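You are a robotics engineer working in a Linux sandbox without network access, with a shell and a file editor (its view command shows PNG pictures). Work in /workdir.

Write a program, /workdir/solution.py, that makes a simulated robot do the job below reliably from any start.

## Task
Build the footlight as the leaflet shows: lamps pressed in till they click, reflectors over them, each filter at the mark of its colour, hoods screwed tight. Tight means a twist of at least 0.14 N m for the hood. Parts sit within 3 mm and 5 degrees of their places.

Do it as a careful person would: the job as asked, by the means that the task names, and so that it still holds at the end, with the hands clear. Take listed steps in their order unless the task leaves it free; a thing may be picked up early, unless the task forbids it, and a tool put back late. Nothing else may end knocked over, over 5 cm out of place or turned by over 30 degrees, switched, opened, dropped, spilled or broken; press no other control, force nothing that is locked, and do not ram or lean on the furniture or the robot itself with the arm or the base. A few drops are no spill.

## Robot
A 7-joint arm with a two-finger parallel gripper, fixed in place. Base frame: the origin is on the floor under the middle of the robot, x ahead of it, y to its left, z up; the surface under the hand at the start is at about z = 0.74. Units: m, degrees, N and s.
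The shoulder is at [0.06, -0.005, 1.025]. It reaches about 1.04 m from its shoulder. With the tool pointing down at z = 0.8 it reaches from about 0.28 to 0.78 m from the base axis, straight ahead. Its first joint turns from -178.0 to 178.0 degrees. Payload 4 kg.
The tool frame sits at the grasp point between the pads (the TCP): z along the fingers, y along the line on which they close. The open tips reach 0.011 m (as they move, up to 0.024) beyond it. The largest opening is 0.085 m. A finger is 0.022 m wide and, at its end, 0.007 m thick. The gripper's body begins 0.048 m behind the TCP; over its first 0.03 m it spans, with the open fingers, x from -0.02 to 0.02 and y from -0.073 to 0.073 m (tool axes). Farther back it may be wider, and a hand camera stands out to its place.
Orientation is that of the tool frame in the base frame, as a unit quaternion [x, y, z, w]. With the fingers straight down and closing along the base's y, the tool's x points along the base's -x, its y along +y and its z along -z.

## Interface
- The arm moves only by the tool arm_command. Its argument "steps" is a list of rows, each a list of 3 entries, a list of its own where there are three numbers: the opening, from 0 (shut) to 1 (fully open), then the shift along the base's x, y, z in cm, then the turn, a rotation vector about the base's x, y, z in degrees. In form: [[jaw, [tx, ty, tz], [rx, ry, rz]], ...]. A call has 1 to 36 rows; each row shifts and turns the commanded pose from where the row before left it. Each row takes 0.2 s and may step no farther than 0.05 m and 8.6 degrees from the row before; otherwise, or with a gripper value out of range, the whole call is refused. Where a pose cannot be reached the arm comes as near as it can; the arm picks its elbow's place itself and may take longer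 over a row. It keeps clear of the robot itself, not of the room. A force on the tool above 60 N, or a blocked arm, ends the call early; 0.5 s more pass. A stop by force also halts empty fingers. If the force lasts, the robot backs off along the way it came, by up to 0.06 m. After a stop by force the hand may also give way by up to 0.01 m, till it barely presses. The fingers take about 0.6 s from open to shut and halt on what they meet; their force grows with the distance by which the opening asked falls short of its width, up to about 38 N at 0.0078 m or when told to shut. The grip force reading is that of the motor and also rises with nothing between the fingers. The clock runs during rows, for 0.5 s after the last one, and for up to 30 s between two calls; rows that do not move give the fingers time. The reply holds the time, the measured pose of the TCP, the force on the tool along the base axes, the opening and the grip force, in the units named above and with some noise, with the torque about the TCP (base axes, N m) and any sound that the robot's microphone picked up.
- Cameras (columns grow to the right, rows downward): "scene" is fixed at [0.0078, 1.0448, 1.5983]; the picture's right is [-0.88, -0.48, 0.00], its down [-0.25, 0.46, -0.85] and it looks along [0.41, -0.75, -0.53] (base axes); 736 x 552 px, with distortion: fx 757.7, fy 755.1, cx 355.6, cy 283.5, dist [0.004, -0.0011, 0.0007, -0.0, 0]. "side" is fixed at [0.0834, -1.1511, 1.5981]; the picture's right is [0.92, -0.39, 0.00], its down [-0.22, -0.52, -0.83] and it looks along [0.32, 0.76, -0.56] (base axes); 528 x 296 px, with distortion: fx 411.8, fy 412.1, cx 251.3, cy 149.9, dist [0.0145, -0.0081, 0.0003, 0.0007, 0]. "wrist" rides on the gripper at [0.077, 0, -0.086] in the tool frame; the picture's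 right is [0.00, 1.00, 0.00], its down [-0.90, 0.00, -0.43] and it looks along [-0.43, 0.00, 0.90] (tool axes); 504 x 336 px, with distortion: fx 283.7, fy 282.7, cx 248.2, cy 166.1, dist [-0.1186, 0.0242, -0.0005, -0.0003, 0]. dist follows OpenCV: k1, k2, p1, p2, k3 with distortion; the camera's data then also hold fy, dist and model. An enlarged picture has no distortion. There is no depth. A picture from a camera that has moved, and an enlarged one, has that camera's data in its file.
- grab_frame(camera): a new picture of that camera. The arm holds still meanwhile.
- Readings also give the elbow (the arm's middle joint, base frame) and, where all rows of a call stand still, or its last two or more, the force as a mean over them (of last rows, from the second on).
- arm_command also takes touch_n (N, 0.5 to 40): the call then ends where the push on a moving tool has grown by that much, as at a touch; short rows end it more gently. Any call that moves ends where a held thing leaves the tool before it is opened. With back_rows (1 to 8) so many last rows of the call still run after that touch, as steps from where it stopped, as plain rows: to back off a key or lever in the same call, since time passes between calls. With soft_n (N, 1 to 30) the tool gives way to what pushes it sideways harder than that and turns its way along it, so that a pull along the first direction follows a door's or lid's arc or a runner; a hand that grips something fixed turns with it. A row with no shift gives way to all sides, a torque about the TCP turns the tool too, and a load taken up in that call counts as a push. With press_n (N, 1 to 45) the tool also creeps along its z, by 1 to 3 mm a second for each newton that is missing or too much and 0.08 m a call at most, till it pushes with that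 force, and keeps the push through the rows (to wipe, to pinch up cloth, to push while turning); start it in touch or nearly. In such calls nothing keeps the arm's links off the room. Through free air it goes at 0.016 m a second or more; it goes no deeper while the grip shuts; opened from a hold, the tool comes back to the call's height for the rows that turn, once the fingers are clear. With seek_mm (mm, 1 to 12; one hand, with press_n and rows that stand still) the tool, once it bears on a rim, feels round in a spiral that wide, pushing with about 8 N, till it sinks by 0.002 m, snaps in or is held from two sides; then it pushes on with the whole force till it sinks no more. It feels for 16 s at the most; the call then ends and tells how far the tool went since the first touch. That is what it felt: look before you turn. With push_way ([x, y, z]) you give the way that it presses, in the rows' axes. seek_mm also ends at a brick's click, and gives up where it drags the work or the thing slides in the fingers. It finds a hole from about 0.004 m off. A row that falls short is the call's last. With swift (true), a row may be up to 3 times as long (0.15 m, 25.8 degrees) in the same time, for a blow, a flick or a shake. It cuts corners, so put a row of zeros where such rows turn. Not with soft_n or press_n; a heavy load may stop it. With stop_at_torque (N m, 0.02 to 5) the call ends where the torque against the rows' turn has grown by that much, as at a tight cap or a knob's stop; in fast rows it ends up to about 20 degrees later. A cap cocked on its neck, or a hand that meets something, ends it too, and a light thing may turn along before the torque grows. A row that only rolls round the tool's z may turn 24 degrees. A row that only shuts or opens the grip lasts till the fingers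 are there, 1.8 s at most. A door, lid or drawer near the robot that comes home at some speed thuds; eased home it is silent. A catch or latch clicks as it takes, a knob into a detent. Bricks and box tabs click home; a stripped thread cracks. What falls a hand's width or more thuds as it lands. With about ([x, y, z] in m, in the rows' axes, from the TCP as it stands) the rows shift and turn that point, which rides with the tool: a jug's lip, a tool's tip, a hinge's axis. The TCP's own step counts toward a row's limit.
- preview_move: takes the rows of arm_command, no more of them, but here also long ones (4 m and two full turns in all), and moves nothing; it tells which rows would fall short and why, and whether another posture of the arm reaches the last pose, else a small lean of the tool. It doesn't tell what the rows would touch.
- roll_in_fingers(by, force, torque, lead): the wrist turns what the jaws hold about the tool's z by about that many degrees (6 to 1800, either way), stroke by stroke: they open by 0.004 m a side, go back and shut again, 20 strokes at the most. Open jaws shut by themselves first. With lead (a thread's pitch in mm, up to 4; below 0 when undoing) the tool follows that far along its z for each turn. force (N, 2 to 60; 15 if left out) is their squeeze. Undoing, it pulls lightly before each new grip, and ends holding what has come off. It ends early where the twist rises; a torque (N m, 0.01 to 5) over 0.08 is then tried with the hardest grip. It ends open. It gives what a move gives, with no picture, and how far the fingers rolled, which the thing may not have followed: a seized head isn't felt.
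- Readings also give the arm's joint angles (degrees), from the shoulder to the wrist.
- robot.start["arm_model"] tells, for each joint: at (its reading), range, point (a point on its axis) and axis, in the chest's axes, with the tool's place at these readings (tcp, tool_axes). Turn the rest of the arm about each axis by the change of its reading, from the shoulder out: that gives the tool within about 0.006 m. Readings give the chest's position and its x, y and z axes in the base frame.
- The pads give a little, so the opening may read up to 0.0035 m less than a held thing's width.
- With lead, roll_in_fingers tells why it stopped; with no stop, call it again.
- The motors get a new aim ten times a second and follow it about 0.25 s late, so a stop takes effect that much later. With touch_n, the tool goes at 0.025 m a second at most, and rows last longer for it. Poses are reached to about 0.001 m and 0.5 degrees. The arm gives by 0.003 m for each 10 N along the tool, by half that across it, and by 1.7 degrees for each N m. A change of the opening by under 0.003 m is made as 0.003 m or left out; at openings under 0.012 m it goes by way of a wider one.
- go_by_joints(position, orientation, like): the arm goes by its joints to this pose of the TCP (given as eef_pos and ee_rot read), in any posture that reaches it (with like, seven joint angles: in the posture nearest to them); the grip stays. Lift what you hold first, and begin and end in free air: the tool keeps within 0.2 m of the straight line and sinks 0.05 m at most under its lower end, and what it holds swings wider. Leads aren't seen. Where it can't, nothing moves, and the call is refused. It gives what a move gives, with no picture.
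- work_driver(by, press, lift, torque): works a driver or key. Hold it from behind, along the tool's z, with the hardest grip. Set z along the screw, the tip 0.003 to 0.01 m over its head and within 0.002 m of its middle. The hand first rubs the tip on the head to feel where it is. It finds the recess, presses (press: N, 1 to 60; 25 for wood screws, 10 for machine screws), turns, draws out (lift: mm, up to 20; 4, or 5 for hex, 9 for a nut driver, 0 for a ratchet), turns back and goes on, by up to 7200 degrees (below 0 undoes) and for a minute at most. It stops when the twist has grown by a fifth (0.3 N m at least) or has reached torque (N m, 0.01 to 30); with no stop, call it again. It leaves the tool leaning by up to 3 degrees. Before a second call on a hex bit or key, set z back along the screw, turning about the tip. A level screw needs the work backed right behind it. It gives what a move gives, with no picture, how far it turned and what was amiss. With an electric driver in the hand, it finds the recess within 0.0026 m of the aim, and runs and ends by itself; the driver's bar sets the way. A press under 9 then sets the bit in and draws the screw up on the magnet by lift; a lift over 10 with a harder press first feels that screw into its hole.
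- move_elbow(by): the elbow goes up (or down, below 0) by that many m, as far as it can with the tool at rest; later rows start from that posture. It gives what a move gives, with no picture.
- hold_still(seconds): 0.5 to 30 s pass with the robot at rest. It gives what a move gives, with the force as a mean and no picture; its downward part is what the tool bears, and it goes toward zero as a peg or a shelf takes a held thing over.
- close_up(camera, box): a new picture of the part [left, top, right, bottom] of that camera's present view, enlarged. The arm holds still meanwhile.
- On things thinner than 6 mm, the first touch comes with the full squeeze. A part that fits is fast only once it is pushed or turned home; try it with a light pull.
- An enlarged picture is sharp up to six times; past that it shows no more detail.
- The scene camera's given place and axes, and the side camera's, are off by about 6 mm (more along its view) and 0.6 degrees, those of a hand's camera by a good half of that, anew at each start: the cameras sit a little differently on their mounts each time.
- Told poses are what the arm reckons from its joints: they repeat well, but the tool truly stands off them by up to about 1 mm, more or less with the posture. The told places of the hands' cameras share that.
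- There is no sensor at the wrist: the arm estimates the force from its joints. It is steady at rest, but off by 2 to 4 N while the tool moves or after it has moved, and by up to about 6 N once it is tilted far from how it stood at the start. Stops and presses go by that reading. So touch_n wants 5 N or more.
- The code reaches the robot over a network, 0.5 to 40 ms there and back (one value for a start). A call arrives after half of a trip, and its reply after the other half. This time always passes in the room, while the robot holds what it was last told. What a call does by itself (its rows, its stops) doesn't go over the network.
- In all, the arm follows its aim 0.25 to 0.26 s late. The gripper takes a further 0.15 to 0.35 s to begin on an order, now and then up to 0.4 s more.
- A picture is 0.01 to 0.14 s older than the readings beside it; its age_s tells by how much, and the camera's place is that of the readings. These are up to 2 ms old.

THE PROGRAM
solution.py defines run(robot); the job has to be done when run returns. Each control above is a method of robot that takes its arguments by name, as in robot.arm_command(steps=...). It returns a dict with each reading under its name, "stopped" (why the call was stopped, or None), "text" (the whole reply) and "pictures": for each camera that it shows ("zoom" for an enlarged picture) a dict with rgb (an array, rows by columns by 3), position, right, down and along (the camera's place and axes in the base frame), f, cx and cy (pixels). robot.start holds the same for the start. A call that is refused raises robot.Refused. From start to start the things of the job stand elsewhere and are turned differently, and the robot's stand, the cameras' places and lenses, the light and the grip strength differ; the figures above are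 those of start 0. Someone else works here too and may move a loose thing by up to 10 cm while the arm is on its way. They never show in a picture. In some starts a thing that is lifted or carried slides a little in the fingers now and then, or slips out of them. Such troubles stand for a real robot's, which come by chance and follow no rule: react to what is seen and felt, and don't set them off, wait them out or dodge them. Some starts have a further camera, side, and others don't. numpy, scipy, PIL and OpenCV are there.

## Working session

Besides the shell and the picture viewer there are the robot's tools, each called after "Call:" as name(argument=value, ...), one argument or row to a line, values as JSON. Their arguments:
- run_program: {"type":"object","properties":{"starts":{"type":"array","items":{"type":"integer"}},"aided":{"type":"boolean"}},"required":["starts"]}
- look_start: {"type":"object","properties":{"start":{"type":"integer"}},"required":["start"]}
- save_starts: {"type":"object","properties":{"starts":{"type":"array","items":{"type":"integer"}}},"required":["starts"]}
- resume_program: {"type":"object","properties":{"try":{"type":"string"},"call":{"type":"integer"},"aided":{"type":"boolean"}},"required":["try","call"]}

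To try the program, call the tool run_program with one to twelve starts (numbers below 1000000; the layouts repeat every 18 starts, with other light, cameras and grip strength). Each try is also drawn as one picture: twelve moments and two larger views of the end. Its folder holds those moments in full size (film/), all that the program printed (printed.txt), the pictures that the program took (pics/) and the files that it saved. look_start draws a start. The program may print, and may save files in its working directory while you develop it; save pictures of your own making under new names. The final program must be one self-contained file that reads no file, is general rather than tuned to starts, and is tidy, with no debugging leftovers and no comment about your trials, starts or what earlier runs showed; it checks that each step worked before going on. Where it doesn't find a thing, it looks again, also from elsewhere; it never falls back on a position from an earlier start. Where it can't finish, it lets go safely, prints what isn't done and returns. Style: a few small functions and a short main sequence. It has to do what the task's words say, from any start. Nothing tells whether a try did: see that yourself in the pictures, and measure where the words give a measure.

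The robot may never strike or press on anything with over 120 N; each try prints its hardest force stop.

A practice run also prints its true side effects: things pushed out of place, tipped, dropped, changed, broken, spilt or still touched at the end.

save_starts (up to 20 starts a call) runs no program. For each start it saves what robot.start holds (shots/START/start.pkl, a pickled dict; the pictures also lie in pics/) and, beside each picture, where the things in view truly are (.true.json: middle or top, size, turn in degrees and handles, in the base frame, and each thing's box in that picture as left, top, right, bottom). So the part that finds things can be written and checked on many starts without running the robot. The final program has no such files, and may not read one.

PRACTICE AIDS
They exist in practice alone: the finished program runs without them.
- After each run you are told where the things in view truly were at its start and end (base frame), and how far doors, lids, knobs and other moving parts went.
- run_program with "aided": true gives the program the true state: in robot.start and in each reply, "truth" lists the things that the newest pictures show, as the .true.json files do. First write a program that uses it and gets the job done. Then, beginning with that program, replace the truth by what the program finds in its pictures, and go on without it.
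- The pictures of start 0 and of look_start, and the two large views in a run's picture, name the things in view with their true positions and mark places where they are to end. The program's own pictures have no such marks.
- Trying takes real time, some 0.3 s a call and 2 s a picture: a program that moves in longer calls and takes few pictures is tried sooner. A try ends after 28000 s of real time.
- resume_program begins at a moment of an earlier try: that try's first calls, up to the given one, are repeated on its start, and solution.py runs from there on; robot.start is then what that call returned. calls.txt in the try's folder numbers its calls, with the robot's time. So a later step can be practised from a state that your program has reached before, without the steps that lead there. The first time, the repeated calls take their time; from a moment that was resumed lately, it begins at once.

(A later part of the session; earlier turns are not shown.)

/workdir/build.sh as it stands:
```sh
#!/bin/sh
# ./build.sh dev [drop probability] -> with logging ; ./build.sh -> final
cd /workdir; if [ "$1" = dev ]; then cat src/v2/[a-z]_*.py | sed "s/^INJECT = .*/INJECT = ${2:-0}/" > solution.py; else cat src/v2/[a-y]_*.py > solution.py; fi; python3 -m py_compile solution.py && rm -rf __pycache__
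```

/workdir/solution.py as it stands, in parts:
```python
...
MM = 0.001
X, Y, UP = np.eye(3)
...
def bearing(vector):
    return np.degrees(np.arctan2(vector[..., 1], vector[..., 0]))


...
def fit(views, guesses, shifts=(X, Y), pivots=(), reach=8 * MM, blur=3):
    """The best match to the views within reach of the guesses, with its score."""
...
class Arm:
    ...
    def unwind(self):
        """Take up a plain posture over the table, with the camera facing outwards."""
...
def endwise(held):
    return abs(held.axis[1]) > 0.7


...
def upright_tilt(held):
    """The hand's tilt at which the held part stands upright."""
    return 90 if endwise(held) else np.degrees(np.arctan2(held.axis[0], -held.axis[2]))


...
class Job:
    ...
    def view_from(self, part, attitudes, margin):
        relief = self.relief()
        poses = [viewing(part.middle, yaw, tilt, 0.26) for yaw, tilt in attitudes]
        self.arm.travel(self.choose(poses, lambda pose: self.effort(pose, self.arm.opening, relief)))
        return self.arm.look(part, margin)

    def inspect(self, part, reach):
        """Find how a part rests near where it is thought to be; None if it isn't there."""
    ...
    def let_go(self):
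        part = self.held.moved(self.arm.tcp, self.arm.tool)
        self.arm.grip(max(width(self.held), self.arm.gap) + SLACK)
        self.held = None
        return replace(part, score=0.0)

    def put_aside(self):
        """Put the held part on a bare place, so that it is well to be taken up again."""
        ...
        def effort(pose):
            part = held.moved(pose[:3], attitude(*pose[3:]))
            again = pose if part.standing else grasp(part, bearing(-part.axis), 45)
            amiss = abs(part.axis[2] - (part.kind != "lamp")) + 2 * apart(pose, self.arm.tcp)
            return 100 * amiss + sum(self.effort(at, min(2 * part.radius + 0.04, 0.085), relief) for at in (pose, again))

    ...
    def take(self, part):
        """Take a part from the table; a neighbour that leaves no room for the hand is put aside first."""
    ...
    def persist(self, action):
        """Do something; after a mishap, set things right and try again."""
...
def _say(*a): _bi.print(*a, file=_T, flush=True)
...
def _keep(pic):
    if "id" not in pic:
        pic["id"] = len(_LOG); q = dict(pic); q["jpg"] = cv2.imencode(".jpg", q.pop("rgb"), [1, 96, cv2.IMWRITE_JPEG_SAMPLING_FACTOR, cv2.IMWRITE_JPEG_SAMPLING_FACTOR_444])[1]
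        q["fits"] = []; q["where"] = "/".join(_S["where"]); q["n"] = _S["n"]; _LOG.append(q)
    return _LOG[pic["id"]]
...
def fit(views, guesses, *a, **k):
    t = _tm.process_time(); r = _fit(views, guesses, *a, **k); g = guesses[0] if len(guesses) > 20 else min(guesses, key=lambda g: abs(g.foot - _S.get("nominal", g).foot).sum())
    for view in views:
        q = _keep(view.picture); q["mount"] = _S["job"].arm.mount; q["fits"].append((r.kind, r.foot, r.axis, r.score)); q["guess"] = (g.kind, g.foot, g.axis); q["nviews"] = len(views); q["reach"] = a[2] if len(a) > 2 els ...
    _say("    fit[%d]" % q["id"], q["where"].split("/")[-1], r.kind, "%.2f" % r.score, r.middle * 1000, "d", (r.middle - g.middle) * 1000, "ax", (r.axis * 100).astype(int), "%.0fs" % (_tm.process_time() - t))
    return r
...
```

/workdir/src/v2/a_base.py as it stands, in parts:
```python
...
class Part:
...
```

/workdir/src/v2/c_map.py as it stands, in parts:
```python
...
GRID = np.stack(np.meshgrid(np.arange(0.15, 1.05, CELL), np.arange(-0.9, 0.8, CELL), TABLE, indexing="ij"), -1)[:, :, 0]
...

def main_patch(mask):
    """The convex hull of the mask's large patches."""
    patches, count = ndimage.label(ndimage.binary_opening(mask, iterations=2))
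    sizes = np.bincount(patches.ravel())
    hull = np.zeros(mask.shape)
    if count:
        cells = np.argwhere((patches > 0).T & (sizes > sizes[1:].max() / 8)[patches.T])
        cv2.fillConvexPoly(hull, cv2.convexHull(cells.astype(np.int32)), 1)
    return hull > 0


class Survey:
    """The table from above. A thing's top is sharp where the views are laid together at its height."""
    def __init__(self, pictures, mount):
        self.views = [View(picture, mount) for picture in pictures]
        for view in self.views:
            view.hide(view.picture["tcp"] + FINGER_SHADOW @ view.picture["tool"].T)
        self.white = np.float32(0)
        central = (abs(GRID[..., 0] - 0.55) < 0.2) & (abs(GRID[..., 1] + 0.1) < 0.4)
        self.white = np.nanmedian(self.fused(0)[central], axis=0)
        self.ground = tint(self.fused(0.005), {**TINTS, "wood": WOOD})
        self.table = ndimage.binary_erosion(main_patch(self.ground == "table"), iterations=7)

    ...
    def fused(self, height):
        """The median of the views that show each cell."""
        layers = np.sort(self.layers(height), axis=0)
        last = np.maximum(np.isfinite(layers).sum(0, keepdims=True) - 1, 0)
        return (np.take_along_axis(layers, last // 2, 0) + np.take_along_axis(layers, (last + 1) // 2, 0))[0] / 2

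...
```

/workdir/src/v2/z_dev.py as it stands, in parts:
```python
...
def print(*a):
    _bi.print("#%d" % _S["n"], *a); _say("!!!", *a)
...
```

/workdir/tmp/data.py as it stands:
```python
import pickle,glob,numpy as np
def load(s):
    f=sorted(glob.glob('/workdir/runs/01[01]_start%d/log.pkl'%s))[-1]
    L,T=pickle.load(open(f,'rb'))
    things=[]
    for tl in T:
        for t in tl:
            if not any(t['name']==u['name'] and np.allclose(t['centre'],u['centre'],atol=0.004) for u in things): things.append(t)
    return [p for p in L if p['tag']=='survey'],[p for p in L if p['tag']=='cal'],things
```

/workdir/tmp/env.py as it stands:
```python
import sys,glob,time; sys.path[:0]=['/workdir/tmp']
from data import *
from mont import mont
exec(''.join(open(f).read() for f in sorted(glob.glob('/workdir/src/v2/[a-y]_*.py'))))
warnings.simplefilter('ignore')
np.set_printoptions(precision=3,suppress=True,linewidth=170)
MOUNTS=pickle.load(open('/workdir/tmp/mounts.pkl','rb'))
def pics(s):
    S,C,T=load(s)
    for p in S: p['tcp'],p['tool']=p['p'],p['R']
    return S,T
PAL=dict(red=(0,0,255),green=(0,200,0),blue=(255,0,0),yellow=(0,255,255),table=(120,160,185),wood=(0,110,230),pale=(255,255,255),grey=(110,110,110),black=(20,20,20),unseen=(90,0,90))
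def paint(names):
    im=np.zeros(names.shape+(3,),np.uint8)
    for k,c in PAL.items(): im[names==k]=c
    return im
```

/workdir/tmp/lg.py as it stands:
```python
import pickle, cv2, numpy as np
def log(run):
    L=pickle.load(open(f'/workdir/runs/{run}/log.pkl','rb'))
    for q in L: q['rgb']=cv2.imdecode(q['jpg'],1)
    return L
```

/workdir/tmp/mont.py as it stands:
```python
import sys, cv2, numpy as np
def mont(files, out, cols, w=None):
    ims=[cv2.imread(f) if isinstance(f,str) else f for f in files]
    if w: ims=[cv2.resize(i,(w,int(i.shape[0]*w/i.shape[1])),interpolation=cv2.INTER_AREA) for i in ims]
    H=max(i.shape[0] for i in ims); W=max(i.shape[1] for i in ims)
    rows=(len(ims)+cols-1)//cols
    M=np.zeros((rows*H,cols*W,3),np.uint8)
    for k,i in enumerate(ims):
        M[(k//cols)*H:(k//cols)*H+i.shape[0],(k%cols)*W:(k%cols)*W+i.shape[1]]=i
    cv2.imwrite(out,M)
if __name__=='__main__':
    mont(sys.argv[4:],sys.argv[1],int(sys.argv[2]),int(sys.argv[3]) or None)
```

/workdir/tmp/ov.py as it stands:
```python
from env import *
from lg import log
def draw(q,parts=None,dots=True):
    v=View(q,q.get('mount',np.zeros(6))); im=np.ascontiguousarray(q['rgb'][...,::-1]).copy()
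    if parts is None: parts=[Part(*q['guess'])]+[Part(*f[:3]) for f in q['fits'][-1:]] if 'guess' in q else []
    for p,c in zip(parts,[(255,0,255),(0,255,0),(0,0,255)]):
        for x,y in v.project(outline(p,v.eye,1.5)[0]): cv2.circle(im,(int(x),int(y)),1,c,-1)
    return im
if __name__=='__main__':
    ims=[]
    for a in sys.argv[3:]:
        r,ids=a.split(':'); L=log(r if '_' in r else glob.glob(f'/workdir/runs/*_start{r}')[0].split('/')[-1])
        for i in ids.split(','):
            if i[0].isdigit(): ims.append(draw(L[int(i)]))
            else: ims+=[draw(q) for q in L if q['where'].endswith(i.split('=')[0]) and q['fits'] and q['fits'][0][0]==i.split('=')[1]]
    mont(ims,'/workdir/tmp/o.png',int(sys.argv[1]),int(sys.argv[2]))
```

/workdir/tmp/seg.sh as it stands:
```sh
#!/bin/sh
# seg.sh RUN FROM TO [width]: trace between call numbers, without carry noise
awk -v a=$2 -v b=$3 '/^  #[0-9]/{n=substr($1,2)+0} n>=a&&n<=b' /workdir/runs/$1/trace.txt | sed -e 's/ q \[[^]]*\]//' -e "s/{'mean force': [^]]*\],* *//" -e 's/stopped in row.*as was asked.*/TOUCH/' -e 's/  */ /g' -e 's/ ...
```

View /workdir/tmp/o.png

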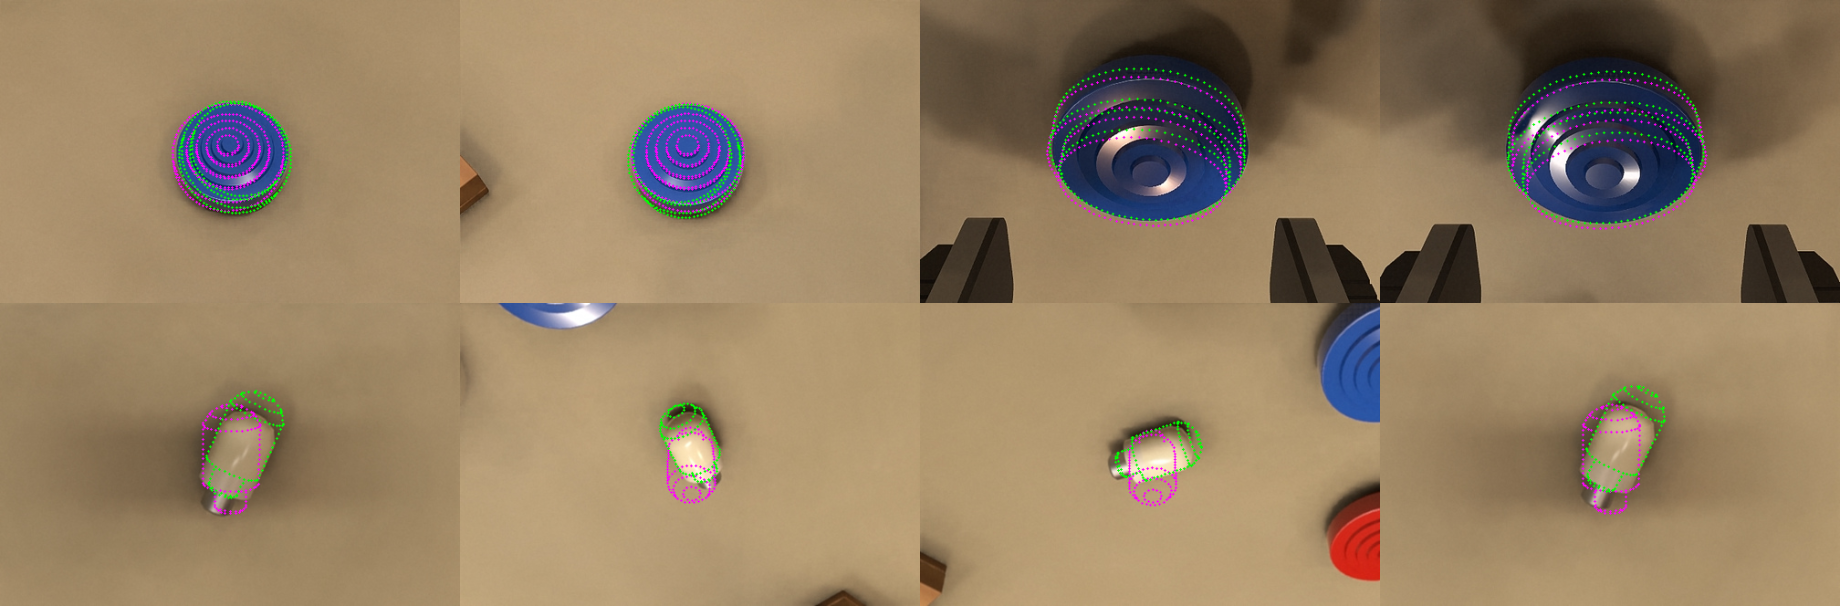

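```bash
cd /workdir; tmp/seg.sh 020_start44 185 350 200 | grep -v "chose\|press_h\|low t" | sed 's/ parts .*r\[[0-9 -]*\]/ parts../' | head -60; echo ...; tmp/seg.sh 020_start44 545 660 200 | grep -v "low t" | sed 's/ parts .*h\[[0-9 -]*\]/ parts../'
```

```text
 parts h[366 -489] blots [974 0] [986 54] [986 -109] [968 416] [1000 -185] [980 326] [1000 -365] [984 148] [986 728] [980 690] [976 574] [978 634] [988 -549] [1004 -275] [412 -773] [996 -311] [980 -72
== search lamp [441.1 -18.6 775.5]
== inspect lamp [441.1 -18.6 790.5]
== inspect lamp [974. 0. 755.]
== inspect lamp [986. 54. 755.]
== inspect lamp [986. -110. 755.]
== inspect lamp [984. 148. 755.]
== inspect lamp [1000. -186. 755.]
== inspect lamp [1004. -276. 755.]
== inspect lamp [996. -312. 755.]
== inspect lamp [980. 326. 755.]
== inspect lamp [1000. -366. 755.]
== inspect lamp [906. 468. 755.]
== inspect lamp [968. 416. 755.]
== inspect lamp [1000. -458. 755.]
== inspect lamp [412. -774. 755.]
 fit[50] inspect lamp 0.13 [415.1 -769.7 748. ] d [3.1 4.3 0. ] ax [16 -98 0]
== inspect lamp [988. -550. 755.]
== inspect lamp [976. 574. 755.]
== inspect lamp [932. 662. 755.]
== inspect lamp [982. -666. 755.]
== inspect lamp [978. 634. 755.]
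== inspect lamp [980. 690. 755.]
== inspect lamp [980. -730. 755.]
== inspect lamp [986. 728. 755.]
== inspect lamp [978. -818. 755.]
== fetch lamp [463.2 -332.9 805.2]
!!! Mishap: no lamp is to be seen
 parts h?[682 -585] h?[616 -467] h?[480 -493] h[366 -489] bf?[690 -55] yf?[664 -273] rf?[660 -155] gf?[728 -313] r?[648 206] r?[592 122] r?[626 30] r?[720 116] l?[452 32] blots [982 -501] [978 -587] [
== fetch lamp [463.2 -332.9 805.2]
== inspect lamp [452. 32. 748.]
 fit[63] inspect lamp 0.57 [451.9 30.5 748. ] d [-0.1 -1.5 0. ] ax [-91 -40 0]
== pick lamp [451.9 30.5 748. ]
 fit[64] confirm lamp 0.81 [452.2 30.1 748. ] d [0.3 -0.4 0. ] ax [-91 -40 0]
 fit[65] confirm lamp 0.70 [452.5 30.1 748. ] d [0.3 0.1 0. ] ax [-91 -40 0]
== put_aside
== inspect lamp [429.3 140. 747.9]
 fit[66] inspect lamp 0.63 [429.4 139.4 748. ] d [0.1 -0.6 0. ] ax [4 -99 0]
== pick lamp [429.4 139.4 748. ]
 fit[67] confirm lamp 0.56 [429.5 139.6 748. ] d [0.1 0.2 0. ] ax [4 -99 0]
 fit[68] confirm lamp 0.52 [429.8 139.8 748. ] d [0.3 0.3 0. ] ax [4 -99 0]
== put_on lamp [463.2 -332.9 805.2] socket red [463.2 -332.9 791.5]
 fit[69] check_held lamp 0.51 [462.6 -333.7 832.6] d [0.1 -0.3 -0.4] ax [0 0 99]
 fit[70] misfit lamp 0.53 [463.4 -332.8 805.2] d [0.2 0.1 -0. ] ax [-2 0 99]
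 #275 arm_ 8 {'press_n': 15} t372 [462.9 -332.8 843.4] F [-0.5 2. 16.6] gap 0.0 'heard': 'snap'}
== fetch reflector [546.1 -88.5 806.4]
== inspect reflector [592. 122. 759.6]
 fit[72] inspect reflector 0.79 [590.8 120.9 760.3] d [-1.2 -1.1 0.7] ax [-2 0 99]
== pick reflector [590.8 120.9 760.3]
 fit[73] confirm reflector 0.77 [591. 120.7 760.3] d [0.2 -0.2 0. ] ax [-2 0 99]
 fit[74] confirm reflector 0.77 [591.5 120.4 760.3] d [0.5 -0.3 0. ] ax [-2 0 99]
== put_on reflector [546.1 -88.5 806.4] socket yellow [546.1 -88.5 791.5]
!!! Mishap: INJECTED drop of reflector in row 8/10 at [547 -64 872]
 parts h?[680 -585] h?[616 -467] h?[480 -493] h[366 -489] bf?[692 -55] yf?[662 -273] rf?[660 -155] gf?[728 -313] r?[646 208] r?[626 30] r?[722 116] blots [974 6] [1004 -337] [984 -529] [924 -771] [968
== search reflector [547.3 -64.6 860.1]
== inspect reflector [576. -12. 759.6]
 fit[88] inspect reflector 0.62 [582.2 -6.2 761.9] d [6.2 5.8 2.3] ax [31 94 0]
== fetch reflector [546.1 -88.5 806.4]
== pick reflector [582.2 -6.2 761.9]
 fit[89] confirm reflector 0.81 [582.2 -5.7 761.9] d [0. 0.5 0. ] ax [32 94 0]
...
 fit[133] inspect filter 0.77 [661.6 -275.3 749.4] d [-2.4 -1.3 -0. ] ax [0 -1 -99]
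== pick filter yellow [661.6 -275.3 749.4]
 chose psi -45 tilt 45 stretch 0.52
 fit[134] confirm filter 0.60 [661.5 -276.1 749.4] d [-0.1 -0.8 0. ] ax [0 -1 -99]
 fit[135] confirm filter 0.53 [661.4 -276.5 749.4] d [-0.1 -0.3 0. ] ax [0 -1 -99]
== put_aside
 chose psi -58 tilt -45 stretch 0.57
== inspect filter yellow [429.6 180.7 762.3]
 chose psi -40 tilt -25 stretch 0.59
 chose psi 40 tilt -25 stretch 0.60
 fit[137] inspect filter 0.49 [430. 179.4 761.4] d [0.4 -1.3 12. ] ax [-79 60 5]
== pick filter yellow [430. 179.4 761.4]
 chose psi -62 tilt 45 stretch 0.38
 fit[138] confirm filter 0.28 [425. 184.3 761.4] d [-5. 4.9 0. ] ax [-80 59 5]
!!! Mishap: the filter is not where it was
 parts.. bf?[690 -55] rf?[660 -155] gf?[728 -313] blots [982 -511] [432 174] [978 -699] [978 -657] [974 26] [976 -419] [998 -311] [968 148]
== fetch filter yellow [546.1 -88.5 831.1]
!!! Mishap: no filter is to be seen
 parts.. bf?[692 -55] rf?[660 -155] gf?[728 -315] blots [432 176] [934 -369] [948 -443] [956 -9] [844 30]
== search filter yellow [546.1 -88.5 831.1]
== inspect filter yellow [546.1 -88.5 840.5]
 chose psi -41 tilt -25 stretch 0.68
 chose psi 41 tilt -25 stretch 0.68
 fit[164] inspect filter 0.45 [587.5 -102.5 774.2] d [41.4 -14.1 -13.7] ax [85 -29 -41]
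== fetch filter yellow [546.1 -88.5 831.1]
== inspect filter red [660. -156. 749.4]
 chose psi -53 tilt 45 stretch 0.45
 chose psi 53 tilt 45 stretch 0.46
 fit[166] inspect filter 0.73 [657.4 -156.9 749.9] d [-2.6 -0.9 0.5] ax [23 -7 -96]
== pick filter red [657.4 -156.9 749.9]
 chose psi -30 tilt -15 stretch 0.69
 fit[167] confirm filter 0.44 [662.4 -163.3 749.9] d [5. -6.4 0. ] ax [23 -7 -96]
!!! Mishap: the filter is not where it was
```

```bash
cd /workdir; tmp/seg.sh 020_start45 465 700 200 | grep -v "low t.*gap [0-9.]* *$" | sed 's/ parts .*h\[[0-9 -]*\]/ parts../'
```

```text
 parts.. yf[696 -193] bf[656 -17] gf[660 -305] rf?[430 -137] r?[652 84] r[794 98] blots [942 28]
== fetch reflector [544.3 -170.1 806.4]
== inspect reflector [652. 84. 759.6]
 chose psi -53 tilt 45 stretch 0.44
 chose psi 53 tilt 45 stretch 0.43
 fit[118] inspect reflector 0.66 [651.2 81.7 758.1] d [-0.8 -2.3 -1.5] ax [17 -1 98]
== pick reflector [651.2 81.7 758.1]
 chose psi 0 tilt 0 stretch 0.59
 fit[119] confirm reflector 0.42 [649.3 82.5 758.1] d [-1.9 0.8 0. ] ax [17 -1 98]
!!! Mishap: the reflector is not where it was
 parts.. yf[696 -193] bf[656 -17] gf[660 -305] rf?[430 -137] r?[652 84] r[794 98] blots
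== fetch reflector [544.3 -170.1 806.4]
== inspect reflector [652. 84. 759.6]
 chose psi -53 tilt 45 stretch 0.44
 chose psi 53 tilt 45 stretch 0.43
 fit[133] inspect reflector 0.62 [651. 82.5 757.2] d [-1. -1.5 -2.4] ax [15 7 98]
== pick reflector [651. 82.5 757.2]
 chose psi -0 tilt 0 stretch 0.59
 fit[134] confirm reflector 0.51 [649.3 80.8 757.2] d [-1.7 -1.7 0. ] ax [15 7 98]
 fit[135] confirm reflector 0.41 [650.1 82.4 757.2] d [0.8 1.5 0. ] ax [15 7 98]
== put_on reflector [544.3 -170.1 806.4] socket green [544.3 -170.1 791.5]
 chose psi 0 tilt 9 stretch 0.47
!!! Mishap: INJECTED drop of reflector in row 9/14 at [623 -116 830]
 parts.. gf[660 -305] rf?[430 -137] blots [966 416] [1000 70] [974 724] [978 322] [968 -433] [970 556] [972 644] [980 156] [964 -513] [266 402]
== search reflector [624.5 -117.1 818.1]
== inspect reflector [624.5 -117.1 837.7]
== inspect reflector [1000. 70. 759.6]
== inspect reflector [980. 156. 759.6]
== inspect reflector [968. -434. 759.6]
== inspect reflector [964. -514. 759.6]
== inspect reflector [978. 322. 759.6]
== inspect reflector [266. 402. 759.6]
 chose psi -74 tilt 45 stretch 0.45
 chose psi 40 tilt -25 stretch 0.64
 fit[149] inspect reflector 0.29 [278.5 391.4 757.1] d [12.5 -10.6 -2.5] ax [0 99 0]
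== inspect reflector [966. 416. 759.6]
== inspect reflector [970. 556. 759.6]
== inspect reflector [972. 644. 759.6]
== inspect reflector [974. 724. 759.6]
== fetch reflector [544.3 -170.1 806.4]
!!! Mishap: no reflector is to be seen
 parts.. yf?[696 -193] bf?[656 -17] gf[660 -305] rf?[430 -137] r?[662 -91] r?[794 98] blots [930 -415]
== fetch reflector [544.3 -170.1 806.4]
== inspect reflector [662. -92. 759.6]
 chose psi -53 tilt 45 stretch 0.44
 chose psi 53 tilt 45 stretch 0.45
 fit[163] inspect reflector 0.62 [661.5 -92.7 758.2] d [-0.5 -0.7 -1.4] ax [14 -7 98]
== pick reflector [661.5 -92.7 758.2]
 chose psi 0 tilt 0 stretch 0.61
 fit[164] confirm reflector 0.50 [661.2 -92.1 758.2] d [-0.4 0.5 0. ] ax [14 -7 98]
 fit[165] confirm reflector 0.49 [661.3 -92.6 758.2] d [0.1 -0.5 0. ] ax [14 -7 98]
== put_on reflector [544.3 -170.1 806.4] socket green [544.3 -170.1 791.5]
 chose psi 0 tilt 9 stretch 0.47
 fit[166] check_held reflector 0.67 [538.8 -169.3 854. ] d [-4.8 0.5 -6.5] ax [-5 1 99]
 #635 arm_ 9 low t809 [549.7 -170.8 850. ] F [-0.8 0. 1.6] gap 43.9 TOUCH
 #636 arm_ 6 {'press_n': 9, 'seek_mm': 5} t816 [541.3 -170.3 818.6] F [1.6 -0.1 1.2] gap 43.9 stopped in row 6: it sank and bears again, or is held from two sides; the commanded pose is now the measur
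 fit[167] check_held reflector 0.65 [535.2 -170.2 859.9] d [0. -0.7 0.4] ax [0 0 99]
 #640 arm_ 9 low t821 [549.8 -170.2 850. ] F [0.1 0.7 1. ] gap 43.9 TOUCH
 #641 arm_ 6 {'press_n': 9, 'seek_mm': 5} t827 [541.8 -168.5 818.2] F [3.1 -0.1 0.5] gap 43.9 stopped in row 6: it sank and bears again, or is held from two sides; the commanded pose is now the measur
!!! Mishap: the reflector does not go in
== put_aside
 chose psi -0 tilt 5 stretch 0.41
 parts.. yf?[696 -193] bf?[656 -17] gf[660 -305] rf?[430 -137] r?[794 98] r?[436 -221] blots [978 -507] [974 -661] [972 -419] [976 18] [1008 -323] [864 46
== fetch reflector [544.3 -170.1 806.4]
== inspect reflector [436. -222. 759.6]
 chose psi -40 tilt -25 stretch 0.62
 chose psi 40 tilt -25 stretch 0.61
 fit[181] inspect reflector 0.86 [436.6 -221.6 759.9] d [0.6 0.4 0.3] ax [-1 0 99]
== pick reflector [436.6 -221.6 759.9]
 chose psi 0 tilt 0 stretch 0.44
 fit[182] confirm reflector 0.83 [436.7 -222. 759.9] d [0.1 -0.5 0. ] ax [-1 0 99]
 fit[183] confirm reflector 0.85 [436.9 -222.3 759.9] d [0.2 -0.2 0. ] ax [-1 0 99]
== put_on reflector [544.3 -170.1 806.4] socket green [544.3 -170.1 791.5]
 chose psi 0 tilt -0 stretch 0.52
!!! Mishap: INJECTED drop of reflector in row 6/8 at [523 -179 872]
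!!! Not finished: too many mishaps
```

```bash
cd /workdir/tmp; cat > s8.py <<'EOF'
from env import *
from lg import log
ims=[]
for a in sys.argv[1:]:
    run,k=a.split(':'); k=int(k)
    L=log(run); P=[q for q in L if q['where'].endswith('look_round')][12*k:12*k+12]
    mount=[q['mount'] for q in L if 'mount' in q][-1]
    S=Survey(P,mount)
    im=np.clip(np.exp(np.nan_to_num(S.fused(0.005)))*150,0,255).astype(np.uint8)[...,::-1].copy()
    g=paint(S.ground)
    for m,c in [(S.table,(0,0,255)),(main_patch((S.ground=='pale')&S.table),(255,0,255)),(main_patch((S.ground=='wood')&S.table),(0,255,0))]:
        cv2.drawContours(g,cv2.findContours(m.astype(np.uint8),cv2.RETR_LIST,cv2.CHAIN_APPROX_NONE)[0],-1,c,2)
    ims+=[im[::-1,::-1],g[::-1,::-1]]
mont(ims,'/workdir/tmp/o.png',4,470)
EOF
python3 s8.py 020_start46:0 020_start46:1 020_start46:3 020_start44:1 020_start45:6 020_start38:0
```

```text
(no output)
```

View /workdir/tmp/o.png

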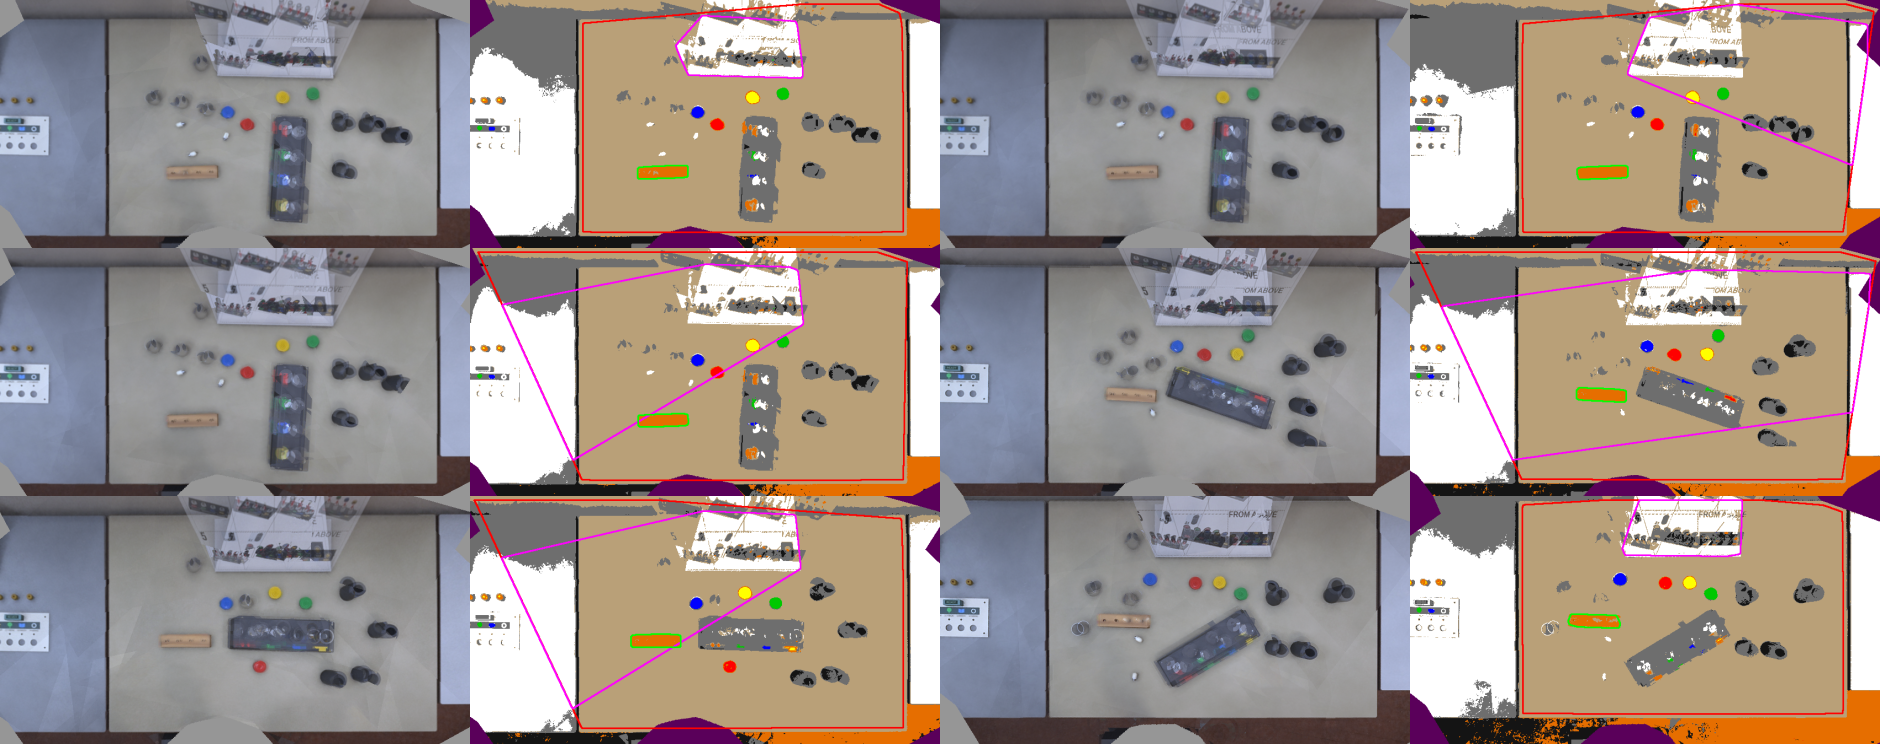

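```bash
cd /workdir && python3 - <<'EOF'
p='src/v2/c_map.py'; s=open(p).read()
def rep(a,b):
    global s
    assert s.count(a)==1,(s.count(a),a)
    s=s.replace(a,b)
rep('''def main_patch(mask):
    """The convex hull of the mask's large patches."""
    patches, count = ndimage.label(ndimage.binary_opening(mask, iterations=2))
''','''def main_patch(mask, thinnest=5):
    """The convex hull of the mask's large patches, leaving out strips of fewer cells."""
    patches, count = ndimage.label(ndimage.grey_opening(mask, size=thinnest))
''')
rep('main_patch(self.ground == "table")','main_patch(self.ground == "table", 31)')
open(p,'w').write(s)
EOF
cd tmp; cat > s9.py <<'EOF'
from env import *
from lg import log
for run in sorted(r.split('/')[-1] for a in sys.argv[1:] for r in glob.glob(f'/workdir/runs/{a}*')):
    L=log(run); A=[q for q in L if q['where'].endswith('look_round')]
    mount=[q['mount'] for q in L if 'mount' in q][-1]; out=[]
    for k in range(len(A)//12):
        S=Survey(A[12*k:12*k+12],mount); T=GRID[S.table]; lf=main_patch((S.ground=='pale')&S.table); rk=main_patch((S.ground=='wood')&S.table)
        out.append([*T[:,:2].min(0)*100,*T[:,:2].max(0)*100,GRID[lf][:,0].min()*100,GRID[lf][:,1].min()*100,GRID[lf][:,1].max()*100,rk.sum()/25])
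    out=np.array(out).round().astype(int); print(run,len(out),' '.join('%d..%d'%(a,b) for a,b in zip(out.min(0),out.max(0))),flush=True)
EOF
python3 s9.py 019 020
```

```text
019_start38 7 26..26 -77..-77 102..103 39..39 83..83 -42..-39 2..3 82..86
019_start39 1 21..21 -67..-67 97..97 49..49 77..77 -33..-33 12..12 81..81
019_start40 2 21..21 -87..-87 96..97 29..29 76..76 -47..-47 -6..-6 87..88
019_start42 2 26..26 -77..-77 102..102 39..39 81..81 -40..-38 4..4 85..88
020_start38 10 26..26 -77..-77 102..102 39..39 83..84 -43..-39 2..3 83..90
020_start44 10 21..21 -77..-77 97..97 39..39 77..77 -43..-40 1..5 81..85
020_start45 9 21..21 -77..-77 96..97 39..39 78..78 -43..-40 2..2 84..86
020_start46 6 21..21 -77..-77 97..97 39..39 77..77 -44..-40 1..5 81..84
```

```bash
cd /workdir && cat > src/turn.py <<'EOF'


WANT = [1]
def regrips(held):
    t = abs(upright_tilt(held))
    return 3 if endwise(held) else int(not {1: t < 50, 0: 40 < t < 50 or 130 < t < 140, -1: t > 130}[WANT[0]]) * 3
def _views(job, part, state):
    views = []
    for yaw, tilt in [(-45, 58), (45, 58), (135, -25), (45, -25), (0, 0), (-45, -25), (-135, -25)]:
        try:
            v = job.view_from(part, [(bearing(part.middle) + yaw, tilt)], 0.036)
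        except Mishap as m:
            _say("   no view", yaw, tilt, m); continue
        v.att = (yaw, tilt); views.append(v)
    seen = fit(views, [part], (X, Y), [UP] if not part.standing else [X, Y] if state < 0 and part.kind == "filter" else [], 12 * MM)
    for v in views: _keep(v.picture).update(att=v.att, state=state)
    return seen
def _run(robot):
    warnings.simplefilter("ignore", RuntimeWarning)
    job = Job(robot); job.persist(job.find_housing)
    for kind in ("reflector", "filter", "hood"):
        try:
            part = min((p for p in job.bench.parts if p.kind == kind), key=lambda p: np.hypot(*p.foot[:2]))
            for want in (0, -1, 0, 1):
                WANT[0] = want
                job.take(part); part = job.put_aside(); job.bench.parts.remove(part)
                part = _views(job, part, want); job.bench.parts.append(part)
        except Mishap as m:
            print("Mishap", kind, m)
            if job.held: job.let_go()
            job.arm.unwind()
    for part in [p for p in job.bench.parts if p.kind == "lamp" and not p.standing][:3]:
        try:
            job.bench.parts.remove(part); _views(job, job.inspect(part, 16 * MM) or part, 0)
        except Mishap as m: print("Mishap lamp", m)
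EOF
./build.sh dev 0; sed -i 's/abs(part.axis\[2\] - (part.kind != "lamp"))/10 * abs(part.axis[2] - WANT[0])/' solution.py; cat src/turn.py >> solution.py; python3 -m py_compile solution.py; grep -c WANT solution.py
```

```text
4
```

Call:
run_program(
  starts=[38,44,46,47],
)

```text
start 38: the program ran to its end; ended at 784 s after 573 calls; force stops 0; side effects: none; picture: runs/021_start38/film.png
truly, at the start (base frame, m): footlight housing middle [0.495, -0.167, 0.768], turned -59.0 degrees; reflector middle [0.565, 0.284, 0.76], turned 56.0 degrees; red filter middle [0.73, -0.124, 0.75], turned -148.0 degrees; reflector middle [0.671, 0.11, 0.76], turned -89.0 degrees; green filter middle [0.691, -0.288, 0.75], turned -85.0 degrees; reflector middle [0.707, 0.243, 0.76], turned -1.0 degrees; blue filter middle [0.743, 0.04, 0.75], turned 15.0 degrees; reflector middle [0.878, 0.102, 0.76], turned -23.0 degrees; yellow filter middle [0.73, -0.212, 0.75], turned -56.0 degrees; lamp middle [0.393, 0.095, 0.748], turned -9.0 degrees; hood middle [0.497, -0.406, 0.77], turned 76.0 degrees; lamp middle [0.528, 0.082, 0.748], turned -120.0 degrees; hood middle [0.491, -0.499, 0.77], turned 91.0 degrees; lamp middle [0.593, 0.111, 0.763], turned -92.0 degrees; hood middle [0.677, -0.408, 0.77], turned 28.0 degrees; lamp middle [0.592, 0.066, 0.763], turned -92.0 degrees
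truly, at the end (base frame, m): footlight housing middle [0.495, -0.167, 0.768], turned -59.0 degrees; reflector middle [0.49, 0.24, 0.76], turned -87.0 degrees; red filter middle [0.637, -0.103, 0.762], turned -6.0 degrees; reflector middle [0.671, 0.11, 0.76], turned -89.0 degrees; green filter middle [0.691, -0.288, 0.75], turned -85.0 degrees; reflector middle [0.707, 0.243, 0.76], turned -1.0 degrees; blue filter middle [0.743, 0.04, 0.75], turned 15.0 degrees; reflector middle [0.878, 0.102, 0.76], turned -23.0 degrees; yellow filter middle [0.73, -0.212, 0.75], turned -56.0 degrees; lamp middle [0.393, 0.095, 0.748], turned -9.0 degrees; hood middle [0.388, -0.321, 0.77], turned -167.0 degrees; lamp middle [0.528, 0.082, 0.748], turned -120.0 degrees; hood middle [0.491, -0.499, 0.77], turned 91.0 degrees; lamp middle [0.593, 0.111, 0.763], turned -92.0 degrees; hood middle [0.677, -0.408, 0.77], turned 28.0 degrees; lamp middle [0.592, 0.066, 0.763], turned -92.0 degrees
#320 Mishap filter the filter is not where it was
real 546 s, cpu 40 s

start 44: the program ran to its end; ended at 653 s after 471 calls; force stops 0; side effects: none; picture: runs/021_start44/film.png
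truly, at the start (base frame, m): footlight housing middle [0.504, -0.21, 0.768], turned 71.0 degrees; reflector middle [0.59, 0.121, 0.76], turned 47.0 degrees; red filter middle [0.659, -0.157, 0.75], turned -3.0 degrees; reflector middle [0.625, 0.029, 0.76], turned 25.0 degrees; green filter middle [0.726, -0.315, 0.75], turned -85.0 degrees; reflector middle [0.646, 0.206, 0.76], turned 84.0 degrees; blue filter middle [0.689, -0.057, 0.75], turned 91.0 degrees; reflector middle [0.72, 0.115, 0.76], turned 114.0 degrees; yellow filter middle [0.661, -0.275, 0.75], turned -97.0 degrees; lamp middle [0.471, 0.262, 0.748], turned -23.0 degrees; hood middle [0.364, -0.493, 0.77], turned -78.0 degrees; lamp middle [0.515, 0.13, 0.763], turned -93.0 degrees; hood middle [0.478, -0.495, 0.77], turned -124.0 degrees; lamp middle [0.304, 0.028, 0.748], turned 51.0 degrees; hood middle [0.613, -0.468, 0.77], turned -58.0 degrees; lamp middle [0.349, 0.03, 0.748], turned -64.0 degrees
truly, at the end (base frame, m): footlight housing middle [0.504, -0.21, 0.768], turned 71.0 degrees; reflector middle [0.571, 0.242, 0.762], turned -142.0 degrees; red filter middle [0.451, -0.02, 0.762], turned -166.0 degrees; reflector middle [0.625, 0.029, 0.76], turned 25.0 degrees; green filter middle [0.726, -0.315, 0.75], turned -85.0 degrees; reflector middle [0.646, 0.206, 0.76], turned 84.0 degrees; blue filter middle [0.689, -0.057, 0.75], turned 91.0 degrees; reflector middle [0.72, 0.115, 0.76], turned 114.0 degrees; yellow filter middle [0.661, -0.275, 0.75], turned -97.0 degrees; lamp middle [0.471, 0.262, 0.748], turned -23.0 degrees; hood middle [0.33, -0.401, 0.77], turned 9.0 degrees; lamp middle [0.515, 0.13, 0.763], turned -93.0 degrees; hood middle [0.478, -0.495, 0.77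], turned -124.0 degrees; lamp middle [0.304, 0.028, 0.748], turned 51.0 degrees; hood middle [0.613, -0.468, 0.77], turned -58.0 degrees; lamp middle [0.349, 0.03, 0.748], turned -64.0 degrees
#134 Mishap reflector the reflector is not where it was
#233 Mishap filter the filter is not where it was
#471 Mishap lamp there is no room for the hand
real 437 s, cpu 30 s

start 46: the program ran to its end; ended at 805 s after 588 calls; force stops 0; side effects: none; picture: runs/021_start46/film.png
truly, at the start (base frame, m): footlight housing middle [0.438, -0.242, 0.768], turned 176.0 degrees; reflector middle [0.676, 0.142, 0.76], turned 36.0 degrees; red filter middle [0.596, -0.096, 0.75], turned -106.0 degrees; reflector middle [0.65, 0.049, 0.76], turned -63.0 degrees; green filter middle [0.707, -0.333, 0.75], turned -106.0 degrees; reflector middle [0.689, 0.242, 0.76], turned -103.0 degrees; blue filter middle [0.64, -0.024, 0.75], turned -100.0 degrees; reflector middle [0.814, 0.071, 0.76], turned 58.0 degrees; yellow filter middle [0.693, -0.223, 0.75], turned -133.0 degrees; lamp middle [0.598, 0.145, 0.748], turned 105.0 degrees; hood middle [0.433, -0.431, 0.77], turned -19.0 degrees; lamp middle [0.423, 0.124, 0.763], turned -88.0 degrees; hood middle [0.595, -0.527, 0.77], turned 36.0 degrees; lamp middle [0.49, 0.102, 0.748], turned -69.0 degrees; hood middle [0.599, -0.43, 0.77], turned -69.0 degrees; lamp middle [0.554, -0.019, 0.748], turned -23.0 degrees
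truly, at the end (base frame, m): footlight housing middle [0.438, -0.242, 0.768], turned 176.0 degrees; reflector middle [0.676, 0.142, 0.76], turned 36.0 degrees; red filter middle [0.513, -0.099, 0.762], turned -59.0 degrees; reflector middle [0.549, 0.079, 0.76], turned -89.0 degrees; green filter middle [0.707, -0.333, 0.75], turned -106.0 degrees; reflector middle [0.689, 0.242, 0.76], turned -103.0 degrees; blue filter middle [0.64, -0.024, 0.75], turned -100.0 degrees; reflector middle [0.814, 0.071, 0.76], turned 58.0 degrees; yellow filter middle [0.693, -0.223, 0.75], turned -133.0 degrees; lamp middle [0.598, 0.145, 0.748], turned 105.0 degrees; hood middle [0.33, -0.421, 0.77], turned -109.0 degrees; lamp middle [0.423, 0.124, 0.763], turned -88.0 degrees; hood middle [0.595, -0.527, 0.77], turned 36.0 degrees; lamp middle [0.49, 0.102, 0.748], turned -69.0 degrees; hood middle [0.599, -0.43, 0.77], turned -69.0 degrees; lamp middle [0.554, -0.019, 0.748], turned -23.0 degrees
#291 Mishap filter the filter is not where it was
real 542 s, cpu 39 s

start 47: the program ran to its end; ended at 601 s after 425 calls; force stops 0; side effects: none; picture: runs/021_start47/film.png
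truly, at the start (base frame, m): footlight housing middle [0.531, -0.29, 0.768], turned -90.0 degrees; reflector middle [0.63, 0.174, 0.76], turned 138.0 degrees; red filter middle [0.637, -0.231, 0.75], turned -85.0 degrees; reflector middle [0.611, -0.017, 0.76], turned -130.0 degrees; green filter middle [0.712, -0.456, 0.75], turned -34.0 degrees; reflector middle [0.76, 0.035, 0.76], turned 62.0 degrees; blue filter middle [0.645, -0.122, 0.75], turned -69.0 degrees; reflector middle [0.73, -0.079, 0.76], turned 99.0 degrees; yellow filter middle [0.67, -0.362, 0.75], turned -28.0 degrees; lamp middle [0.6, 0.096, 0.748], turned 167.0 degrees; hood middle [0.461, -0.539, 0.77], turned 7.0 degrees; lamp middle [0.37, -0.043, 0.748], turned -86.0 degrees; hood middle [0.402, -0.649, 0.77], turned 98.0 degrees; lamp middle [0.584, -0.075, 0.748], turned 59.0 degrees; hood middle [0.577, -0.562, 0.77], turned 170.0 degrees; lamp middle [0.37, -0.186, 0.748], turned 163.0 degrees
truly, at the end (base frame, m): footlight housing middle [0.531, -0.29, 0.768], turned -90.0 degrees; reflector middle [0.63, 0.174, 0.76], turned 138.0 degrees; red filter middle [0.637, -0.231, 0.75], turned -85.0 degrees; reflector middle [0.451, 0.16, 0.76], turned 149.0 degrees; green filter middle [0.712, -0.456, 0.75], turned -34.0 degrees; reflector middle [0.76, 0.035, 0.76], turned 62.0 degrees; blue filter middle [0.449, -0.041, 0.762], turned 147.0 degrees; reflector middle [0.73, -0.079, 0.76], turned 99.0 degrees; yellow filter middle [0.67, -0.362, 0.75], turned -28.0 degrees; lamp middle [0.6, 0.096, 0.748], turned 167.0 degrees; hood middle [0.369, -0.48, 0.768], turned 172.0 degrees; lamp middle [0.37, -0.043, 0.748], turned -86.0 degrees; hood middle [0.402, -0.649, 0.77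], turned 98.0 degrees; lamp middle [0.584, -0.075, 0.748], turned 59.0 degrees; hood middle [0.577, -0.562, 0.77], turned 170.0 degrees; lamp middle [0.37, -0.186, 0.748], turned 163.0 degrees
#331 Mishap filter the filter is not where it was
^^^^^^^^^^^^^^^^^^^^^^^^^^^^^^^^^^^^^^^^^^^^^^^^^^^^^^^^^^^
                                      orientation=Rotation.from_matrix(attitude(azimuth, 0)).as_quat().tolist()))
                                      ^^^^^^^^^^^^^^^^^^^^^^^^^^^^^^^^^^^^^^^^^^^^^^^^^^^^^^^^^^^^^^^^^^^^^^^^^^
  File "solution.py", line 1122, in call
    l = getattr(s._r, name)(**k)
           ~~~~~~~~~~~~^^
Refused: it found no way there; nothing moved

real 412 s, cpu 32 s
```

```bash
cd /workdir/tmp; cat > s10.py <<'EOF'
from ov import *
L=log('021_start38'); ims=[]
def sel(L,kind,state,n,first=True):
    Q=[q for q in L if q.get('state')==state and q['fits'][0][0]==kind]; return Q[:n]
for kind,state in [('reflector',0),('reflector',-1),('filter',0),('filter',-1),('hood',-1)]:
    Q=sel(L,kind,state,5); ims+=[draw(q,[Part(*q['fits'][-1][:3])] if i%2==0 else []) [40:300,110:400] for i,q in enumerate(Q)]; print(kind,state,[q['att'] for q in Q],Q[0]['fits'][-1][2:])
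mont(ims,'/workdir/tmp/o.png',5,300)
EOF
python3 s10.py; cd ..; for s in 38 44 46 47; do echo $s; tmp/seg.sh 021_start$s 0 999 | grep "fit\|!!!" | awk '/!!!/{print p2; print p; print} {p2=p; p=$0}' | grep -v "^\^"; done; tail -22 runs/021_start47/trace.txt | head -8 | cut -c1-300
```

```text
reflector 0 [(-45, 58), (45, 58), (135, -25), (45, -25), (0, 0)] (array([ 0.848, -0.53 ,  0.   ]), 0.6402756571769714)
reflector -1 [(-45, 58), (45, 58), (135, -25), (45, -25), (0, 0)] (array([ 0.004,  0.   , -1.   ]), 0.5076771974563599)
filter 0 [(-45, 58), (45, 58), (135, -25), (0, 0), (-135, -25)] (array([0.202, 0.979, 0.004]), 0.5864819288253784)
filter -1 [(-45, 58), (45, 58), (135, -25), (0, 0), (-135, -25)] (array([ 0.148,  0.989, -0.001]), 0.571814239025116)
hood -1 [(-45, 58), (45, 58), (135, -25), (45, -25), (0, 0)] (array([-0.001,  0.002, -1.   ]), 0.8804356455802917)
38
 fit[70] filter 0.57 [636.7 -101.6 761.7] d [6.5 -1.8 0. ] ax [14 98 0]
 fit[71] confirm filter 0.42 [637.1 -102.3 761.7] d [0.4 -0.7 0. ] ax [12 99 0]
!!! Mishap filter the filter is not where it was
44
 fit[34] reflector 0.62 [572.5 242.2 761.3] d [2.4 1.8 0. ] ax [-60 79 0]
 fit[35] confirm reflector 0.45 [572.5 241. 761.3] d [0. -1.3 0. ] ax [-61 78 0]
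!!! Mishap reflector the reflector is not where it was
 fit[53] filter 0.55 [451.1 -19.3 761. ] d [0.4 0.6 0. ] ax [-25 96 0]
 fit[54] confirm filter 0.41 [451. -20.4 761. ] d [-0.2 -1. 0. ] ax [-23 97 0]
!!! Mishap filter the filter is not where it was
 fit[99] inspect lamp 0.57 [304.2 28.2 748. ] d [0.2 -3.8 0. ] ax [64 76 0]
 fit[100] lamp 0.51 [303.9 28.1 748. ] d [-0.3 -0.2 0. ] ax [64 76 0]
!!! Mishap lamp there is no room for the hand
46
 fit[65] filter 0.57 [513.8 -98.8 761.6] d [2.8 1.1 0. ] ax [83 55 0]
 fit[66] confirm filter 0.43 [514.2 -98.4 761.6] d [0.4 0.4 0. ] ax [83 55 0]
!!! Mishap filter the filter is not where it was
47
 fit[74] filter 0.57 [449.2 -40.3 762.2] d [-1.4 -0.5 0. ] ax [77 62 0]
 fit[75] confirm filter 0.40 [450.2 -41.6 762.2] d [1.1 -1.3 0. ] ax [76 64 0]
!!! Mishap filter the filter is not where it was
  File "solution.py", line 815, in view_from
    self.arm.travel(self.choose(poses, lambda pose: self.effort(pose, self.arm.opening, relief)))
                    ~~~~~~~~~~~^^^^^^^^^^^^^^^^^^^^^^^^^^^^^^^^^^^^^^^^^^^^^^^^^^^^^^^^^^^^^^^^^
  File "solution.py", line 1154, in g
    r = f(s, *a, **k)
  File "solution.py", line 735, in choose
    self.arm.unwind()
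    ~~~~~~~~~~~~~~~^^
```

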